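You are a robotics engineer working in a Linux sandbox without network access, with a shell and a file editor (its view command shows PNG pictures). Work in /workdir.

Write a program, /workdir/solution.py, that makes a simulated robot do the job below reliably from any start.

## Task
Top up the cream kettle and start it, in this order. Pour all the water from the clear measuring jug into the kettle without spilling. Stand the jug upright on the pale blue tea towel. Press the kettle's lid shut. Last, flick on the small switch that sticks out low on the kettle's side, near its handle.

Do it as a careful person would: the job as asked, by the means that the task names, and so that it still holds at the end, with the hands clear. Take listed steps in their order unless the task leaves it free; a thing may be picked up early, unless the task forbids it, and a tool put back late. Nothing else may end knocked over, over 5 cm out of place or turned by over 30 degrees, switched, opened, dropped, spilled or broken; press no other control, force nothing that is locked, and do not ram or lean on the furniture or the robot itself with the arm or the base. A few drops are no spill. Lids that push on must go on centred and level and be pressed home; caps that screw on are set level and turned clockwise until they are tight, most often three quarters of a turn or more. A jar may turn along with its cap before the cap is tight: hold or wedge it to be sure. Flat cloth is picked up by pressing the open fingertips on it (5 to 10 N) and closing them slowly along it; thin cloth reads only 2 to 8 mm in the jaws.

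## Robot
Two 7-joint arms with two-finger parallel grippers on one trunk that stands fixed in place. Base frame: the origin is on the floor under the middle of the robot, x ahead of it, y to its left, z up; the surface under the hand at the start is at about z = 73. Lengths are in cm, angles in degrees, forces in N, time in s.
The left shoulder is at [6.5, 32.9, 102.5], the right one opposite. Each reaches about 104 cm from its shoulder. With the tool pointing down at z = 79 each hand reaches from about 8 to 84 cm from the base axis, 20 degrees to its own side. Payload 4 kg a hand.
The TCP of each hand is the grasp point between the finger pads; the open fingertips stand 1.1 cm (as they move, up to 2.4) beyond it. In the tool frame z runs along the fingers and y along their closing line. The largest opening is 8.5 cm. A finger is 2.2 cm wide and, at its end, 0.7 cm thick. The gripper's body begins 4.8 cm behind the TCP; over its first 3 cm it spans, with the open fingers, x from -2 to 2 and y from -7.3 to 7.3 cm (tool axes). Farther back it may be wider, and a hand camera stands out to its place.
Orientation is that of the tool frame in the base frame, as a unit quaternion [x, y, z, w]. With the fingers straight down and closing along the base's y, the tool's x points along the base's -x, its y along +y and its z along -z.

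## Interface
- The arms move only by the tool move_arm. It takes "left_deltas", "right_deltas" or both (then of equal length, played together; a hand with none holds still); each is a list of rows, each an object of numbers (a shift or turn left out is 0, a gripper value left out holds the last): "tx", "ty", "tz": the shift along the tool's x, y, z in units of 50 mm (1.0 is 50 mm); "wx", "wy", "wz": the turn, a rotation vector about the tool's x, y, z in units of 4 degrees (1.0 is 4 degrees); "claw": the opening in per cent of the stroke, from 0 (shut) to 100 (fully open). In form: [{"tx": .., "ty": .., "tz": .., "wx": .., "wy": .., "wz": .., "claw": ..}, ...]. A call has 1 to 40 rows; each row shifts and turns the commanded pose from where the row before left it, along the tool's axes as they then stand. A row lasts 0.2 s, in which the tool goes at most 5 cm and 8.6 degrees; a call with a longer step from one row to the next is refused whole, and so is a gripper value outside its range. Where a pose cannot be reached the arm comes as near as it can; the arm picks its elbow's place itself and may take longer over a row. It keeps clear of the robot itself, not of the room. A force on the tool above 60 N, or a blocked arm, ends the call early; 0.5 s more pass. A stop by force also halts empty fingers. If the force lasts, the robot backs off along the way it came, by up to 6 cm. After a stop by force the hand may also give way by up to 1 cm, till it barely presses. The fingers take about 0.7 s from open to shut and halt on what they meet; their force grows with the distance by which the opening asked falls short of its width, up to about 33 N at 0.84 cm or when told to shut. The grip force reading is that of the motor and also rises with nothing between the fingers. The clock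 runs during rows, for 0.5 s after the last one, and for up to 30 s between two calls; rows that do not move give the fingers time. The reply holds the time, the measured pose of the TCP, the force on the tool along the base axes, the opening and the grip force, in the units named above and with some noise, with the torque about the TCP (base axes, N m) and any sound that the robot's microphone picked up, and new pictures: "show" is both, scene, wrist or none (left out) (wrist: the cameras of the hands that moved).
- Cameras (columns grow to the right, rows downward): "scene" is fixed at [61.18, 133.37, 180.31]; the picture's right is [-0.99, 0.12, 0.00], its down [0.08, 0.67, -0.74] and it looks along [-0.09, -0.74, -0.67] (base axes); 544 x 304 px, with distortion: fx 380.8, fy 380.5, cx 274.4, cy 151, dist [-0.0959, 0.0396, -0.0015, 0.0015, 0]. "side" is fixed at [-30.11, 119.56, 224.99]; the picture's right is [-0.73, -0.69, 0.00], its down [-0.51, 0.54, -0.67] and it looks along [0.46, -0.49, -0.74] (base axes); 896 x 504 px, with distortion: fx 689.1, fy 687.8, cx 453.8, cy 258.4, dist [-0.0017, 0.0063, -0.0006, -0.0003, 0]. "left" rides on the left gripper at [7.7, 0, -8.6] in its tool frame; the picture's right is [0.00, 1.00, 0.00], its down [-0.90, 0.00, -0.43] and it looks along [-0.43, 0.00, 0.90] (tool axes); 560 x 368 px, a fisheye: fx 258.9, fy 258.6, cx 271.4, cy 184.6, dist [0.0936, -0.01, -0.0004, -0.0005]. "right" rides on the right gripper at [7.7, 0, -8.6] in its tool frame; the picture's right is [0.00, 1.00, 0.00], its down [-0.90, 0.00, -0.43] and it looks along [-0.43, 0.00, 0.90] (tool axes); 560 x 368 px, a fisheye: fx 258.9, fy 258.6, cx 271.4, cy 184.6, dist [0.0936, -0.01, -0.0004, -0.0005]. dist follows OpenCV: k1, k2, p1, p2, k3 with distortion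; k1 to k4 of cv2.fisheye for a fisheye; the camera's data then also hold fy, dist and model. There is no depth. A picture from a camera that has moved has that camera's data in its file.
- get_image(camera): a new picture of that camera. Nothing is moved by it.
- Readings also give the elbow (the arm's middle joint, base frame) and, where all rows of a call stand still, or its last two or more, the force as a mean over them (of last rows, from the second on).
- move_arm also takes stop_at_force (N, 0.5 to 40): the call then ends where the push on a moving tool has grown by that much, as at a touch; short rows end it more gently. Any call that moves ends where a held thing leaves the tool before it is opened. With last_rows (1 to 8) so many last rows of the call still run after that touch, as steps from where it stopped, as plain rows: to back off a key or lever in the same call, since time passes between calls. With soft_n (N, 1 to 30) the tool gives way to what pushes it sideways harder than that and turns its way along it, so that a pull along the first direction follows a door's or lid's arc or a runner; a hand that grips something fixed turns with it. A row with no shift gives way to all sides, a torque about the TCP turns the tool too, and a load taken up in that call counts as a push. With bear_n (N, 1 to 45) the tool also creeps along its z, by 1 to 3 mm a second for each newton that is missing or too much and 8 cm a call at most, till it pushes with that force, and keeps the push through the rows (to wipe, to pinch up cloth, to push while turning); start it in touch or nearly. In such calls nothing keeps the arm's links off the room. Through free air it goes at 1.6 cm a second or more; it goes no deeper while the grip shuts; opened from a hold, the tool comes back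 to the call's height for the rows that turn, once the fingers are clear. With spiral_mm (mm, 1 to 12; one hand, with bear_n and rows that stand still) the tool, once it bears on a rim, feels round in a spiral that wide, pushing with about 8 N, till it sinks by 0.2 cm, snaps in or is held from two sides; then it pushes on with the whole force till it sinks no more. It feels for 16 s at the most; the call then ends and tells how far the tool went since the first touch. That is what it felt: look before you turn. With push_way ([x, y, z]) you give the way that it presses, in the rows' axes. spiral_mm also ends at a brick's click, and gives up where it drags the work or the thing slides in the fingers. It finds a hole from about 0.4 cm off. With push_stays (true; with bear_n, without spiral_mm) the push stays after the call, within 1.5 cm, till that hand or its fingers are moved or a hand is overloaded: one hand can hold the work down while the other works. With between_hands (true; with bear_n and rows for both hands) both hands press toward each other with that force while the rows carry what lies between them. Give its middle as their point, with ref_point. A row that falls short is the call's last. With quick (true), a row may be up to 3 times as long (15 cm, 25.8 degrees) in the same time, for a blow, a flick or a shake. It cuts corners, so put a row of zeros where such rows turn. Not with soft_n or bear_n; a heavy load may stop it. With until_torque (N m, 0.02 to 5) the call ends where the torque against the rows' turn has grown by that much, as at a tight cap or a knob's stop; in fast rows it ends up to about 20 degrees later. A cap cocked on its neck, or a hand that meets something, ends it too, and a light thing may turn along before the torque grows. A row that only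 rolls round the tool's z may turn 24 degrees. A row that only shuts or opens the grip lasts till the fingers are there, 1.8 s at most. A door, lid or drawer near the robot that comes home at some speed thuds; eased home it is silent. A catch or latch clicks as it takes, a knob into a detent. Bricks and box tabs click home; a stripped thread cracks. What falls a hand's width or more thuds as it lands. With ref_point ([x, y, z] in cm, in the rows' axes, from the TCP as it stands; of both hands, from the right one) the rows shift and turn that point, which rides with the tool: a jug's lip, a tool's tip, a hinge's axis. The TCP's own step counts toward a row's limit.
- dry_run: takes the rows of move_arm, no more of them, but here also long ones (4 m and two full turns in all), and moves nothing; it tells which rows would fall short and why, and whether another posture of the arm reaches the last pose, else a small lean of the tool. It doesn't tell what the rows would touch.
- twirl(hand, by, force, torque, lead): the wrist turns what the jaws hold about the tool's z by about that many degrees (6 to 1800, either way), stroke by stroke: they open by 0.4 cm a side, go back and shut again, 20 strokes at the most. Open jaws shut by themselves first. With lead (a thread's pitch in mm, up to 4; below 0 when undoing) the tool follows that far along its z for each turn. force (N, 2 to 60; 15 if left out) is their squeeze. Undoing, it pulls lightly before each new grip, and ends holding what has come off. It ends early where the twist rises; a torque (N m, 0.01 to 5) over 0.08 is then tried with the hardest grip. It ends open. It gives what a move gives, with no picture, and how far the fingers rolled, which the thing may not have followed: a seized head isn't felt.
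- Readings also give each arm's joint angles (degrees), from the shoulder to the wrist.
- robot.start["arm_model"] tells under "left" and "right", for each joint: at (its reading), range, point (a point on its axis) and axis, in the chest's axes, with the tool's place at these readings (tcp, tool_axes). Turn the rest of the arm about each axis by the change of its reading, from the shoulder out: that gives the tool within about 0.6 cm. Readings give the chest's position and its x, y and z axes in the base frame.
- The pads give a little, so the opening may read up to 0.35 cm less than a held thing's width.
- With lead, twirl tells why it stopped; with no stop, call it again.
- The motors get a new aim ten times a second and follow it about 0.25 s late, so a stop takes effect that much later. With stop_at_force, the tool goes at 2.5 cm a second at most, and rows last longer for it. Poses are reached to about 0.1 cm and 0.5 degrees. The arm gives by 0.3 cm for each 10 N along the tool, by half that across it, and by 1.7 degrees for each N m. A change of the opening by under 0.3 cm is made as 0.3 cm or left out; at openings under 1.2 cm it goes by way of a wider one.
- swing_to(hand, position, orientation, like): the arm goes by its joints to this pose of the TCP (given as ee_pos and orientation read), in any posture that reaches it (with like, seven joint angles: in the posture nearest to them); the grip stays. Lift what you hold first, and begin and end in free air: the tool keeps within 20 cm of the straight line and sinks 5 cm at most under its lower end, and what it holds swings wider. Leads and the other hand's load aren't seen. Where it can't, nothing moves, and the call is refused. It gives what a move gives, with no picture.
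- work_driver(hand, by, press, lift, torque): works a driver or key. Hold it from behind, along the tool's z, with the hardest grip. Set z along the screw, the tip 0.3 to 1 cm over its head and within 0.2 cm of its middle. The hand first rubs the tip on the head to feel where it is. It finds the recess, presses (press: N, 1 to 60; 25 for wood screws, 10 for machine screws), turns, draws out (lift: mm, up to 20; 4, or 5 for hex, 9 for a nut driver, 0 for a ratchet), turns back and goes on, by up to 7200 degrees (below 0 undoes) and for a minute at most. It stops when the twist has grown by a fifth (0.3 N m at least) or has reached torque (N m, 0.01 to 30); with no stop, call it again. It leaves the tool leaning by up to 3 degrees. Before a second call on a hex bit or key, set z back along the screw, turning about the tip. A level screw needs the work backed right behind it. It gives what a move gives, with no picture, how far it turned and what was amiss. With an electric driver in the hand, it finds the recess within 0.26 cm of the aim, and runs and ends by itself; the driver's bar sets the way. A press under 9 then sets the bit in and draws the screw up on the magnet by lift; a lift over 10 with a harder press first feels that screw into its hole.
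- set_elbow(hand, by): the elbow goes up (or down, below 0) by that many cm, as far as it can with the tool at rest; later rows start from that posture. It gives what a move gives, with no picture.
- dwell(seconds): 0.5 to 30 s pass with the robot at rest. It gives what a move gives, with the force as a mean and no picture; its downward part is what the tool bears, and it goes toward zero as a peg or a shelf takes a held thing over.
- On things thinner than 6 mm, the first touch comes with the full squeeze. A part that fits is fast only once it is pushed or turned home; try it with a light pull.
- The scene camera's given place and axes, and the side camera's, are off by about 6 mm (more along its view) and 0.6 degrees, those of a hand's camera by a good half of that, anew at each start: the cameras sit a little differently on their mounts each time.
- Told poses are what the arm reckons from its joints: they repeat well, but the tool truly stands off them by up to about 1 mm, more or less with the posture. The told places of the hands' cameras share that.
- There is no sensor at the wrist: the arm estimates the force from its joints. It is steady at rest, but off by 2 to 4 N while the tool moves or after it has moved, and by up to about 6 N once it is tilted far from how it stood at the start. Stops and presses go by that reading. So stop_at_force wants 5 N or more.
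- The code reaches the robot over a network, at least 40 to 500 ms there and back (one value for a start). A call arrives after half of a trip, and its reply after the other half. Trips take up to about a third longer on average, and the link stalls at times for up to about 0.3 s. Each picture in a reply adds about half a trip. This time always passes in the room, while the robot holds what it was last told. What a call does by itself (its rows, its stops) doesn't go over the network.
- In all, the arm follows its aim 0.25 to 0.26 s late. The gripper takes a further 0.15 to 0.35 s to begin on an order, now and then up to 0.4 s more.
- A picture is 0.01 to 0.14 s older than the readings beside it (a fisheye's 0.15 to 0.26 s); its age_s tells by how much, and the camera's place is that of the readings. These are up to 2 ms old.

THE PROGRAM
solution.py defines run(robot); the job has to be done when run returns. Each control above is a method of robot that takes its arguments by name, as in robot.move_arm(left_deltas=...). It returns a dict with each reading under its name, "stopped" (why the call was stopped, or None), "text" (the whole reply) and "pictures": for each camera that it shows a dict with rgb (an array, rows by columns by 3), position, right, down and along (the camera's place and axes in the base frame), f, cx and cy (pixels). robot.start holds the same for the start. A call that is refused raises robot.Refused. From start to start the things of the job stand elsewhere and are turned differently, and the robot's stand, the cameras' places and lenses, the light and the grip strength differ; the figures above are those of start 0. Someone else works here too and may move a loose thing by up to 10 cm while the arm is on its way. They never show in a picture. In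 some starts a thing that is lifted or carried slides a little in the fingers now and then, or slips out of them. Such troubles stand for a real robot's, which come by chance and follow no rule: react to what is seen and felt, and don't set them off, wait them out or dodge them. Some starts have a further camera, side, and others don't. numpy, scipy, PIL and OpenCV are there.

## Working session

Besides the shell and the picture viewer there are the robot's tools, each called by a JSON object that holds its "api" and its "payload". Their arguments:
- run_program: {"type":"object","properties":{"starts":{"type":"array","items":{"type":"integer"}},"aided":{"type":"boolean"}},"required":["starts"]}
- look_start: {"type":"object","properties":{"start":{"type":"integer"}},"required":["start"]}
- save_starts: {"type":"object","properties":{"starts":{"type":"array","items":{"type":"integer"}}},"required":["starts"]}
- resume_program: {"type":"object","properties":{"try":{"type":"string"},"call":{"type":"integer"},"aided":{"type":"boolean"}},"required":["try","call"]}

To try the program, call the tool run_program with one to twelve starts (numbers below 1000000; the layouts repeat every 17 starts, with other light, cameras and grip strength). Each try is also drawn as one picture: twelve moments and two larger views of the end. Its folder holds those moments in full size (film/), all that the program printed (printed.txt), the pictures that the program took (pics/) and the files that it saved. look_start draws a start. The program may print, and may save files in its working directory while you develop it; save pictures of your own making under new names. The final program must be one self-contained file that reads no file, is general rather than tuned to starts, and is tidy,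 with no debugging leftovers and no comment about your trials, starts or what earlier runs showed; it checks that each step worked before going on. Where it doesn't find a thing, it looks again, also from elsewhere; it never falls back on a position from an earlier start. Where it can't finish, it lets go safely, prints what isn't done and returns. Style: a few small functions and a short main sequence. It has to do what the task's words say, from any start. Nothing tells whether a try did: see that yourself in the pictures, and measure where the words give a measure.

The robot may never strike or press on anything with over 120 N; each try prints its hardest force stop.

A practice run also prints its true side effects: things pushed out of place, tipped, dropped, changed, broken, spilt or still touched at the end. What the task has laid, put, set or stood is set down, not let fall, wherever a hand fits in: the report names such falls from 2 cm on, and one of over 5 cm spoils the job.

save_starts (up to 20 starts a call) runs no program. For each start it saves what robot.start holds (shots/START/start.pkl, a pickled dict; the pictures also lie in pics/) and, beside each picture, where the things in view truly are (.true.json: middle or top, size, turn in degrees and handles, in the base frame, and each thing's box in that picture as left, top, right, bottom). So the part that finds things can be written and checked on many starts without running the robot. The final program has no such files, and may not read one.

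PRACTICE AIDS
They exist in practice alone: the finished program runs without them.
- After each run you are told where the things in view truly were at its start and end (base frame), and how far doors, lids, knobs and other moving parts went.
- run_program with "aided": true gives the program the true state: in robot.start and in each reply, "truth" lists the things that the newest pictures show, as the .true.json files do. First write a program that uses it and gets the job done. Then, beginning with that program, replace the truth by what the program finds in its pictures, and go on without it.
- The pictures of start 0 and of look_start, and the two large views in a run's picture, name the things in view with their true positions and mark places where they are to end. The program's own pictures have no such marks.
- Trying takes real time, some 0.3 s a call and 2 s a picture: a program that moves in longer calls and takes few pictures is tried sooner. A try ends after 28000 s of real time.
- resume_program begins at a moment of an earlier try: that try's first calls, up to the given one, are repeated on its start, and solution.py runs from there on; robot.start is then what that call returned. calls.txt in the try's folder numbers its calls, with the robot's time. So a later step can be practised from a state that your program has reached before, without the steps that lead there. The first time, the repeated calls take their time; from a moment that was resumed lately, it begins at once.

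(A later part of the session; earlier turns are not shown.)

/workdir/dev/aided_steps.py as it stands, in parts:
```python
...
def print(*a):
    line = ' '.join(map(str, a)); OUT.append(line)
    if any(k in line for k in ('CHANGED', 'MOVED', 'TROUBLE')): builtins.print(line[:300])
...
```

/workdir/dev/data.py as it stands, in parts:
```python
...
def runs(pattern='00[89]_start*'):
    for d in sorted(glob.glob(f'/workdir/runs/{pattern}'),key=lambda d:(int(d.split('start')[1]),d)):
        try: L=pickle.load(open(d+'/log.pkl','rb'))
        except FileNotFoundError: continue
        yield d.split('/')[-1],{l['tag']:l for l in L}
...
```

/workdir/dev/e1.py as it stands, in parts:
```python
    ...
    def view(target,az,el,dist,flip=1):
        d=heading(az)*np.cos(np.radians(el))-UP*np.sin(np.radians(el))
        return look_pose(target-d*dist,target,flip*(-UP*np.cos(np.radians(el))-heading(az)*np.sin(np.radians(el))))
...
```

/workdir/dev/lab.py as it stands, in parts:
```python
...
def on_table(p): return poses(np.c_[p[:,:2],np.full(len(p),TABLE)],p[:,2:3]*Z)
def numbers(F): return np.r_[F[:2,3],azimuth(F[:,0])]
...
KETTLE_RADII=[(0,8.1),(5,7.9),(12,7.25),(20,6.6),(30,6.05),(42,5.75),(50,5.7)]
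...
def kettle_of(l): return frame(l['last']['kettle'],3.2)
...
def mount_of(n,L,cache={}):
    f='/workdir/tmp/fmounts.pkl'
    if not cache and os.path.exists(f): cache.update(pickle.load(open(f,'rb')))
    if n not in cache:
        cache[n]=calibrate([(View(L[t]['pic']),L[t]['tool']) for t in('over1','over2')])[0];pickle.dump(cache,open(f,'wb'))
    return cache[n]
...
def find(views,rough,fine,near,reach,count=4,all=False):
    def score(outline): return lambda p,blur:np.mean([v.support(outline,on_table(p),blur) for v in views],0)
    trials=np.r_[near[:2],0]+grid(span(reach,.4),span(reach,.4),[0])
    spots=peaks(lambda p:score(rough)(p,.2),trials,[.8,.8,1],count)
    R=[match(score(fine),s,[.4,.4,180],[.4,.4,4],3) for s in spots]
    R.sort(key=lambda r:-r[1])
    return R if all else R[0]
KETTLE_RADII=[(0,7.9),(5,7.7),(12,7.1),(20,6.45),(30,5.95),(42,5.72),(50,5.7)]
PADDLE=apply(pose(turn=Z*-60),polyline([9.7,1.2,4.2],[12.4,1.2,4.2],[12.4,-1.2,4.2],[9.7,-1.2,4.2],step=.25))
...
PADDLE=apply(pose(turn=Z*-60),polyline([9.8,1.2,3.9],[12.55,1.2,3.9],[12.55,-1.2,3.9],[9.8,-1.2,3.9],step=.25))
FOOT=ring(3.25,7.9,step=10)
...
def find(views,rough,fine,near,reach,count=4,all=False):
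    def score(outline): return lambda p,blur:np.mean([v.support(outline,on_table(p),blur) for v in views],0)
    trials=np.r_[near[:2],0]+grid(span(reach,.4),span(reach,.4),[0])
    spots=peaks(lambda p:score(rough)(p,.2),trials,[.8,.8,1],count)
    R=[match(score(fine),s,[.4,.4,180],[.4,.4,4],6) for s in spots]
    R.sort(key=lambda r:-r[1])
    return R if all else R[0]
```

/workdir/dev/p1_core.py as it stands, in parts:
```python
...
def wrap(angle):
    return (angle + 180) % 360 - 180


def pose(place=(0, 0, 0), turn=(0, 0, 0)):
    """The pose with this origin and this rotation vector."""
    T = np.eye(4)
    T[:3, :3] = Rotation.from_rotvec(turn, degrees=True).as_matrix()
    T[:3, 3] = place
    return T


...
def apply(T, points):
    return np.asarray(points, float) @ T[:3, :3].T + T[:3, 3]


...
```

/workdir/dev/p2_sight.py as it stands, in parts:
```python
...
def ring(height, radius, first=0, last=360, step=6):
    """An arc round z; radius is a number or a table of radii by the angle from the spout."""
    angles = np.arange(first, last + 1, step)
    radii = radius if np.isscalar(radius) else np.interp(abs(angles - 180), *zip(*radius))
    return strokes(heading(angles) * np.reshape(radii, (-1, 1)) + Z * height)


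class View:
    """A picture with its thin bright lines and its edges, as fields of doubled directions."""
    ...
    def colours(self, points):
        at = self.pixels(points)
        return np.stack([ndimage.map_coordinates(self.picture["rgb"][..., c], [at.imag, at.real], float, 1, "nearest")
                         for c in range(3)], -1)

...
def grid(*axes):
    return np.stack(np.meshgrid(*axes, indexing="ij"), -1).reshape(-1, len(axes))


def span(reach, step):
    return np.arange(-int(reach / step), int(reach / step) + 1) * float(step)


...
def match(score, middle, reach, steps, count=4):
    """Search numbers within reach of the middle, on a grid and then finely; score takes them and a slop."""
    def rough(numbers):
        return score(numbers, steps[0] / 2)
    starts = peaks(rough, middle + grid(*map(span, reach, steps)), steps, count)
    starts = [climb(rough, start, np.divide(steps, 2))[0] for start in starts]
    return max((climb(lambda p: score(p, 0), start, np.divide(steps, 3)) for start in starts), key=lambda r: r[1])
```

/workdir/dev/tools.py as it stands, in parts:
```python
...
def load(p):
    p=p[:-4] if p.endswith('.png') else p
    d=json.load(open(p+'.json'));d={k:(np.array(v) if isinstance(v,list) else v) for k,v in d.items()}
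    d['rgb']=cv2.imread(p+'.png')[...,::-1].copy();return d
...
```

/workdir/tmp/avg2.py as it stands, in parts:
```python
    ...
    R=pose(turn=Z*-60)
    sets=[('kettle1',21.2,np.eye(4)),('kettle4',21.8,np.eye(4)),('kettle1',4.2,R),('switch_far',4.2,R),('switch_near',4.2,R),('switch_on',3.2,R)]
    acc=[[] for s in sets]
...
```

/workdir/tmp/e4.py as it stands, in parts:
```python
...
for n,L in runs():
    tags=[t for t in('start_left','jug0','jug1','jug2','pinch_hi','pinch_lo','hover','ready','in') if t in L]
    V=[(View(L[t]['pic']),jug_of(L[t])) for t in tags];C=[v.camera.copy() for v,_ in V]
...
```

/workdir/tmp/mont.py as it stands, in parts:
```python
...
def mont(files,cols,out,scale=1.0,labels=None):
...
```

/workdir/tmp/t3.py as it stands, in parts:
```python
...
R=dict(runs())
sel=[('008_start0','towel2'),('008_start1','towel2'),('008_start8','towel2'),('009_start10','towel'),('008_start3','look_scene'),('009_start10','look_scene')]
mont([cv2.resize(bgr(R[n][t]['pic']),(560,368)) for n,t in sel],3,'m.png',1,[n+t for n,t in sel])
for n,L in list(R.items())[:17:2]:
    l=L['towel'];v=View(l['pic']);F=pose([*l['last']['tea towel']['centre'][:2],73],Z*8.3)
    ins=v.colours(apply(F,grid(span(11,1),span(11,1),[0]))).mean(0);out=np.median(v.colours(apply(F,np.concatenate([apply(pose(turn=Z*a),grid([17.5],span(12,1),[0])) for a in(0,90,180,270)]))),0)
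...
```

View /workdir/tmp/m.png

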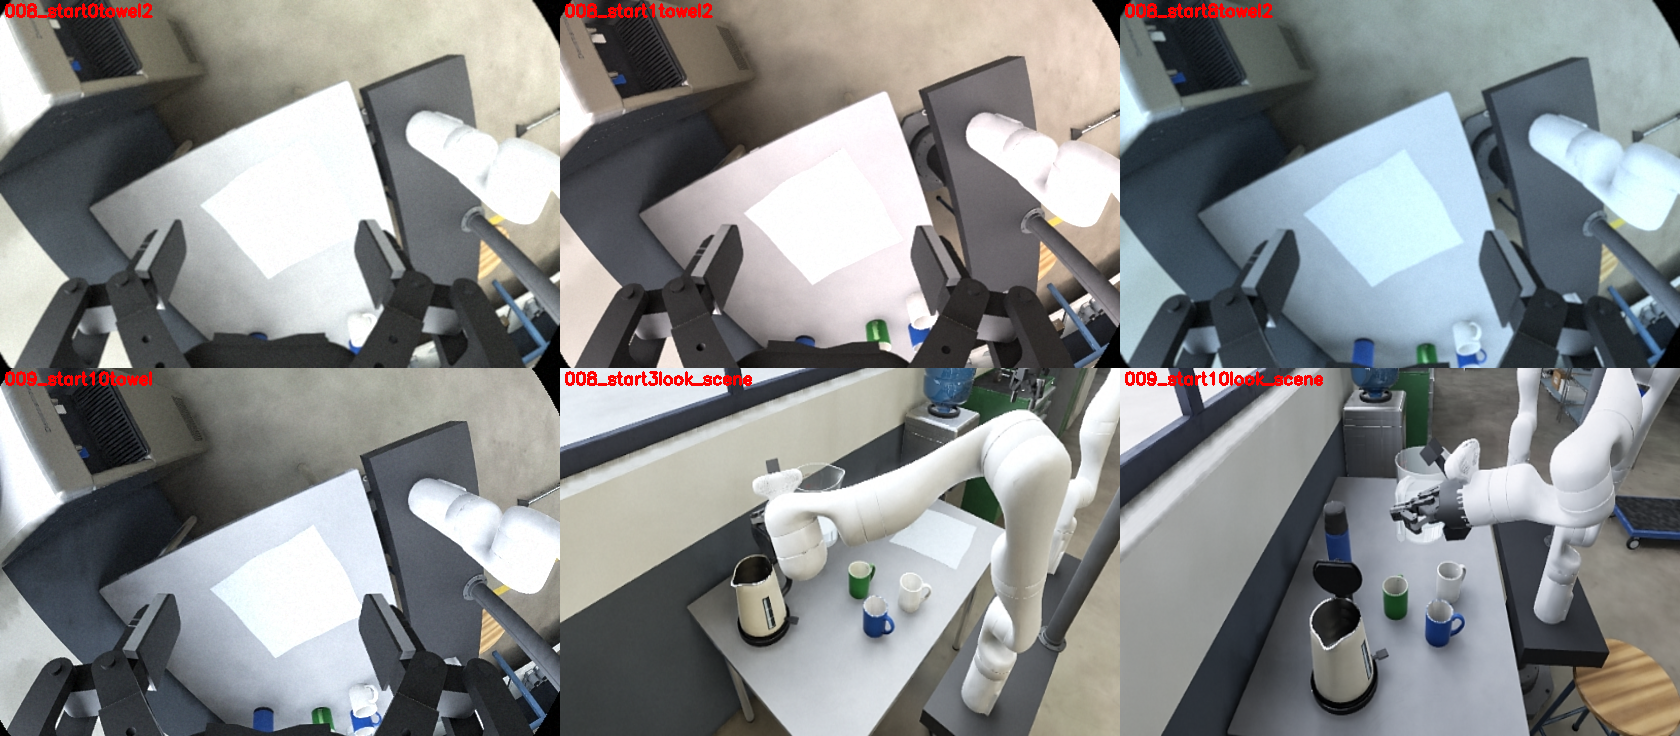

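```bash
cd /workdir/tmp
cat > t2.py <<'E'
from avg2 import *
import time
D=[(n,L,mount_of(n,L)) for n,L in runs()]
HEMS=np.array([[apply(pose(turn=Z*a),grid([edge],span(12,3),[0])) for a in (0,90,180,270)] for edge in (13.5,16.5)])
def towel(view):
    def score(p,slop):
        T=on_table(p)
        inside,outside=view.colours(np.einsum("kij,hsnj->hksni",T[:,:3,:3],HEMS)+T[:,None,None,:3,3]).mean(-1)
        sides=np.clip(10*(inside-outside)/(inside+1),-1,1).mean(2)
        return (sides.mean(1)+3*sides.min(1))/4
    return score
if sys.argv[1]=='towel':
 for tag in ('towel','towel2','start_right','start_left'):
    E=[];t=time.time()
    for n,L,m in D:
        if tag not in L: continue
        V=View(L[tag]['pic']);tw=L['over1']['last']['tea towel'];F=np.r_[tw['centre'][:2],0]
        p,s=match(towel(V),np.array([55,0,0.]),[26,50,45],[2,2,6],6)
        e=p-F;e[2]=(e[2]+45)%90-45
        far=match(towel(V),np.array([55,35,0.]),[26,20,45],[2,2,6],6)[1]
        E.append([*e,s,far])
    E=np.array(E);print(tag,len(E),'time',round((time.time()-t)/len(E),2),'mean',E[:,:3].mean(0),'max',abs(E[:,:3]).max(0));print('   true ',E[:,3]);print('   false',E[:,4])
else:
 K={'lines':ring(21.2,KETTLE_RADII,80,280,step=4),'edges':np.concatenate([PADDLE,FOOT,ring(21.2,5.92,-130,130,step=6)])}
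 KR={'lines':ring(21.2,5.7,step=20),'edges':np.concatenate([ring(21.2,5.92,step=15),ring(3.25,7.9,step=15)])}
 for tag in ('kettle1','look','kettle3','kettle4','switch_far'):
    E=[];t=time.time()
    for n,L,m in D:
        if tag not in L: continue
        v=View(L[tag]['pic'],m)
        F=numbers(kettle_of(L[tag]));R=find([v],KR,K,F+np.random.uniform(-3,3,3),12,3,all=True)
        e=R[0][0]-F;e[2]=wrap(e[2]);false=max([r[1] for r in R if np.hypot(*(r[0]-F)[:2])>1.5],default=0)
        E.append([*e,R[0][1],false])
    E=np.array(E);print(tag,len(E),'time',round((time.time()-t)/len(E),2),'mean',E[:,:3].mean(0),'sd',E[:,:3].std(0),'max',abs(E[:,:3]).max(0));print('   true ',E[:,3]);print('   false',E[:,4])
E
(python t2.py towel > o1.txt & python t2.py kettle > o2.txt; wait; cat o1.txt o2.txt) | sed 's/np.float64//g' | sed 's/  */ /g' | head -150; python -c "
import pickle;s=pickle.load(open('/workdir/shots/0/start.pkl','rb'));m=s['arm_model']['left'];print([j['range'] for j in (m['joints'] if 'joints' in m else m.values()) if isinstance(j,dict)])"
```

```text
towel 17 time 0.75 mean [0.43 0.08 7.11] max [1.1 1.32 9.25]
 true [1. 0.93 1. 1. 0.52 1. 0.91 1. 0.97 0.98 0.88 1. 0.96 0.99 1. 0.89 1. ]
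 false [0.45 0.53 0.44 0.56 0.46 0.59 0.52 0.63 0.55 0.58 0.53 0.52 0.44 0.69 0.62 0.42 0.62]
towel2 15 time 0.73 mean [-0.37 7.26 4.41] max [ 9.32 63.68 42.38]
 true [0.46 0.52 1. 1. 1. 1. 0.92 1. 0.89 1. 1. 0.89 1. 0.99 1. ]
 false [0.46 0.52 0.46 0.54 0.5 0.54 0.5 0.63 0.54 0.6 0.54 0.44 0.59 0.46 0.64]
start_right 17 time 0.72 mean [0.52 3.45 7.57] max [ 5.48 64.72 11.25]
 true [1. 0.5 1. 1. 1. 1. 0.98 1. 1. 1. 1. 1. 1. 1. 1. 0.8 1. ]
 false [0.5 0.5 0.64 0.39 0.43 0.45 0.45 0.5 0.46 0.67 0.52 0.58 0.49 0.56 0.39 0.39 0.46]
start_left 17 time 0.71 mean [ 0.42 -0.61 8.93] max [ 1.35 2.69 13.88]
 true [1. 0.94 1. 1. 1. 0.93 0.87 0.74 0.95 0.87 0.93 1. 1. 0.73 1. 1. 0.8 ]
 false [0.43 0.49 0.61 0.4 0.41 0.48 0.47 0.5 0.49 0.62 0.53 0.6 0.46 0.48 0.42 0.45 0.48]
kettle1 17 time 1.17 mean [ 0.05 0.06 -0.39] sd [0.13 0.11 0.34] max [0.31 0.24 0.92]
 true [0.62 0.66 0.74 0.64 0.7 0.69 0.66 0.7 0.69 0.64 0.61 0.69 0.72 0.65 0.68 0.69 0.73]
 false [0.28 0.3 0.34 0. 0. 0. 0.28 0.32 0.31 0.27 0.23 0.32 0.33 0.36 0.29 0.32 0.32]
look 15 time 1.12 mean [0.08 0.01 6.23] sd [ 0.24 0.19 26.45] max [ 0.64 0.41 105.17]
 true [0.5 0.5 0.45 0.5 0.54 0.48 0.39 0.46 0.55 0.5 0.56 0.49 0.44 0.55 0.44]
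 false [0.19 0.21 0.24 0.21 0.22 0.24 0.2 0.25 0.2 0.21 0.24 0.24 0.21 0.25 0.25]
kettle3 15 time 1.09 mean [-0.01 0.04 -0.37] sd [0.15 0.1 0.36] max [0.29 0.29 1.08]
 true [0.63 0.64 0.65 0.63 0.67 0.66 0.63 0.66 0.68 0.62 0.66 0.67 0.64 0.68 0.67]
 false [0.25 0.27 0.32 0.25 0.25 0.25 0.26 0.27 0.27 0.2 0.28 0.31 0.27 0.26 0.28]
kettle4 15 time 1.1 mean [-0.17 0.2 0.63] sd [0.22 0.16 0.61] max [0.52 0.42 1.5 ]
 true [0.46 0.49 0.52 0.48 0.49 0.48 0.48 0.48 0.51 0.49 0.51 0.52 0.51 0.52 0.51]
 false [0.31 0.37 0.37 0.33 0.34 0.33 0.33 0.35 0.37 0.33 0.36 0.39 0.35 0.38 0.36]
switch_far 15 time 1.28 mean [ 0.13 -0.04 -16.32] sd [ 0.53 0.31 58.61] max [ 1.22 0.76 165. ]
 true [0.36 0.4 0.4 0.38 0.36 0.36 0.36 0.38 0.38 0.35 0.37 0.44 0.36 0.39 0.42]
 false [0. 0. 0. 0.34 0. 0. 0. 0. 0. 0. 0. 0.29 0. 0. 0. ]
[]
```

```bash
cd /workdir/tmp && cat > t2.py <<'E'
from avg2 import *
import time
D=[(n,L,mount_of(n,L)) for n,L in runs()]
HEMS=np.array([[apply(pose(turn=Z*a),grid([edge],span(12,2),[0])) for a in (0,90,180,270)] for edge in (11,13.6,16.4,19)])
def towel(view):
    def score(p,slop):
        T=on_table(p)
        bands=view.colours(np.einsum("kij,hsnj->hksni",T[:,:3,:3],HEMS)+T[:,None,None,:3,3]).mean(-1)
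        inner,hem,outer=-np.diff(bands,axis=0)
        sides=(hem/(abs(hem)+abs(inner)+abs(outer)+1)).mean(2)
        return (sides.mean(1)+sides.min(1))/2
    return score
for tag in sys.argv[1:]:
    E=[];t=time.time()
    for n,L,m in D:
        if tag not in L: continue
        V=View(L[tag]['pic']);tw=L['over1']['last']['tea towel'];F=np.r_[tw['centre'][:2],0]
        p,s=match(towel(V),np.array([55,0,0.]),[26,50,45],[2,2,9],6)
        e=p-F;e[2]=(e[2]+45)%90-45
        far=match(towel(V),np.array([55,35,0.]),[26,20,45],[2,2,9],6)[1]
        E.append([*e,s,far])
    E=np.array(E);print(tag,len(E),'time',round((time.time()-t)/len(E),2),'mean',E[:,:3].mean(0),'max',abs(E[:,:3]).max(0));print('   true ',E[:,3]);print('   false',E[:,4])
R=dict(runs())
sel=[('008_start1','start_right'),('008_start1','start_left'),('008_start1','start_scene')]
mont([cv2.resize(bgr(R[n][t]['pic']),(560,368)) for n,t in sel],3,'m.png',1,[n+t for n,t in sel])
E
(python t2.py towel towel2 start_scene > o1.txt & python t2.py start_right start_left > o2.txt; wait; cat o1.txt o2.txt) | sed 's/np.float64//g' | sed 's/  */ /g' | head -150;  python -c "
import pickle;s=pickle.load(open('/workdir/shots/0/start.pkl','rb'));m=s['arm_model']['left'];print(str(m)[:900])"
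```

```text
towel 17 time 1.78 mean [ 0.1 -0.13 8.79] max [ 1.64 1.15 11.81]
 true [0.81 0.86 0.82 0.84 0.79 0.84 0.8 0.84 0.86 0.84 0.81 0.87 0.84 0.8 0.88 0.82 0.83]
 false [0.34 0.29 0.33 0.3 0.32 0.33 0.37 0.36 0.32 0.35 0.29 0.36 0.31 0.36 0.32 0.32 0.34]
towel2 15 time 1.72 mean [ 0.07 -0.26 8.47] max [ 0.73 1.4 12. ]
 true [0.56 0.65 0.82 0.84 0.84 0.86 0.8 0.83 0.85 0.83 0.88 0.83 0.86 0.83 0.83]
 false [0.33 0.31 0.26 0.31 0.33 0.31 0.32 0.37 0.3 0.34 0.38 0.33 0.31 0.38 0.35]
start_scene 17 time 1.61 mean [1.13 0.43 8.56] max [12.85 4.6 10.69]
 true [0.84 0.86 0.82 0.85 0.84 0.64 0.81 0.84 0.88 0.84 0.85 0.88 0.82 0.44 0.87 0.83 0.78]
 false [0.38 0.41 0.48 0.34 0.34 0.34 0.33 0.36 0.31 0.5 0.3 0.41 0.37 0.34 0.35 0.32 0.47]
start_right 17 time 1.64 mean [-0.6 -0.25 8.19] max [ 1.15 1.36 10.88]
 true [0.84 0.72 0.86 0.83 0.83 0.82 0.82 0.83 0.86 0.84 0.85 0.79 0.83 0.82 0.86 0.84 0.82]
 false [0.34 0.37 0.48 0.39 0.35 0.36 0.34 0.39 0.32 0.46 0.35 0.48 0.33 0.35 0.36 0.41 0.37]
start_left 17 time 1.59 mean [-0.05 -0.52 9.53] max [ 1.1 2.4 11.81]
 true [0.83 0.82 0.85 0.84 0.83 0.83 0.8 0.71 0.84 0.8 0.8 0.86 0.83 0.72 0.84 0.84 0.77]
 false [0.38 0.41 0.48 0.38 0.34 0.45 0.41 0.36 0.41 0.52 0.39 0.47 0.33 0.36 0.41 0.35 0.43]
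{'at': [101.74, -27.51, 53.59, 77.29, 24.79, 117.48, 140.58], 'range': [[-175.0, 175.0], [-126.0, 126.0], [-175.0, 175.0], [2.0, 145.0], [-175.0, 175.0], [-117.0, 117.0], [-175.0, 175.0]], 'point': [[6.0, 33.0, -12.84], [6.53, 32.89, 0.0], [9.13, 42.27, 18.66], [10.64, 51.42, 37.56], [24.45, 39.32, 47.44], [31.7, 33.34, 52.34], [31.7, 33.31, 35.59]], 'axis': [[0.0, 0.0, -1.0], [0.9791, -0.2035, 0.0], [0.094, 0.4522, 0.887], [0.7264, 0.5781, -0.3717], [0.6848, -0.563, 0.4626], [0.6351, 0.7725, 0.0], [0.0011, -0.0009, -1.0]], 'slides': [False, False, False, False, False, False, False], 'tcp': [31.72, 33.3, 21.39], 'tool_axes': [[-1.0, 0.0, -0.0011], [0.0, 1.0, -0.0009], [0.0011, -0.0009, -1.0]]}
```

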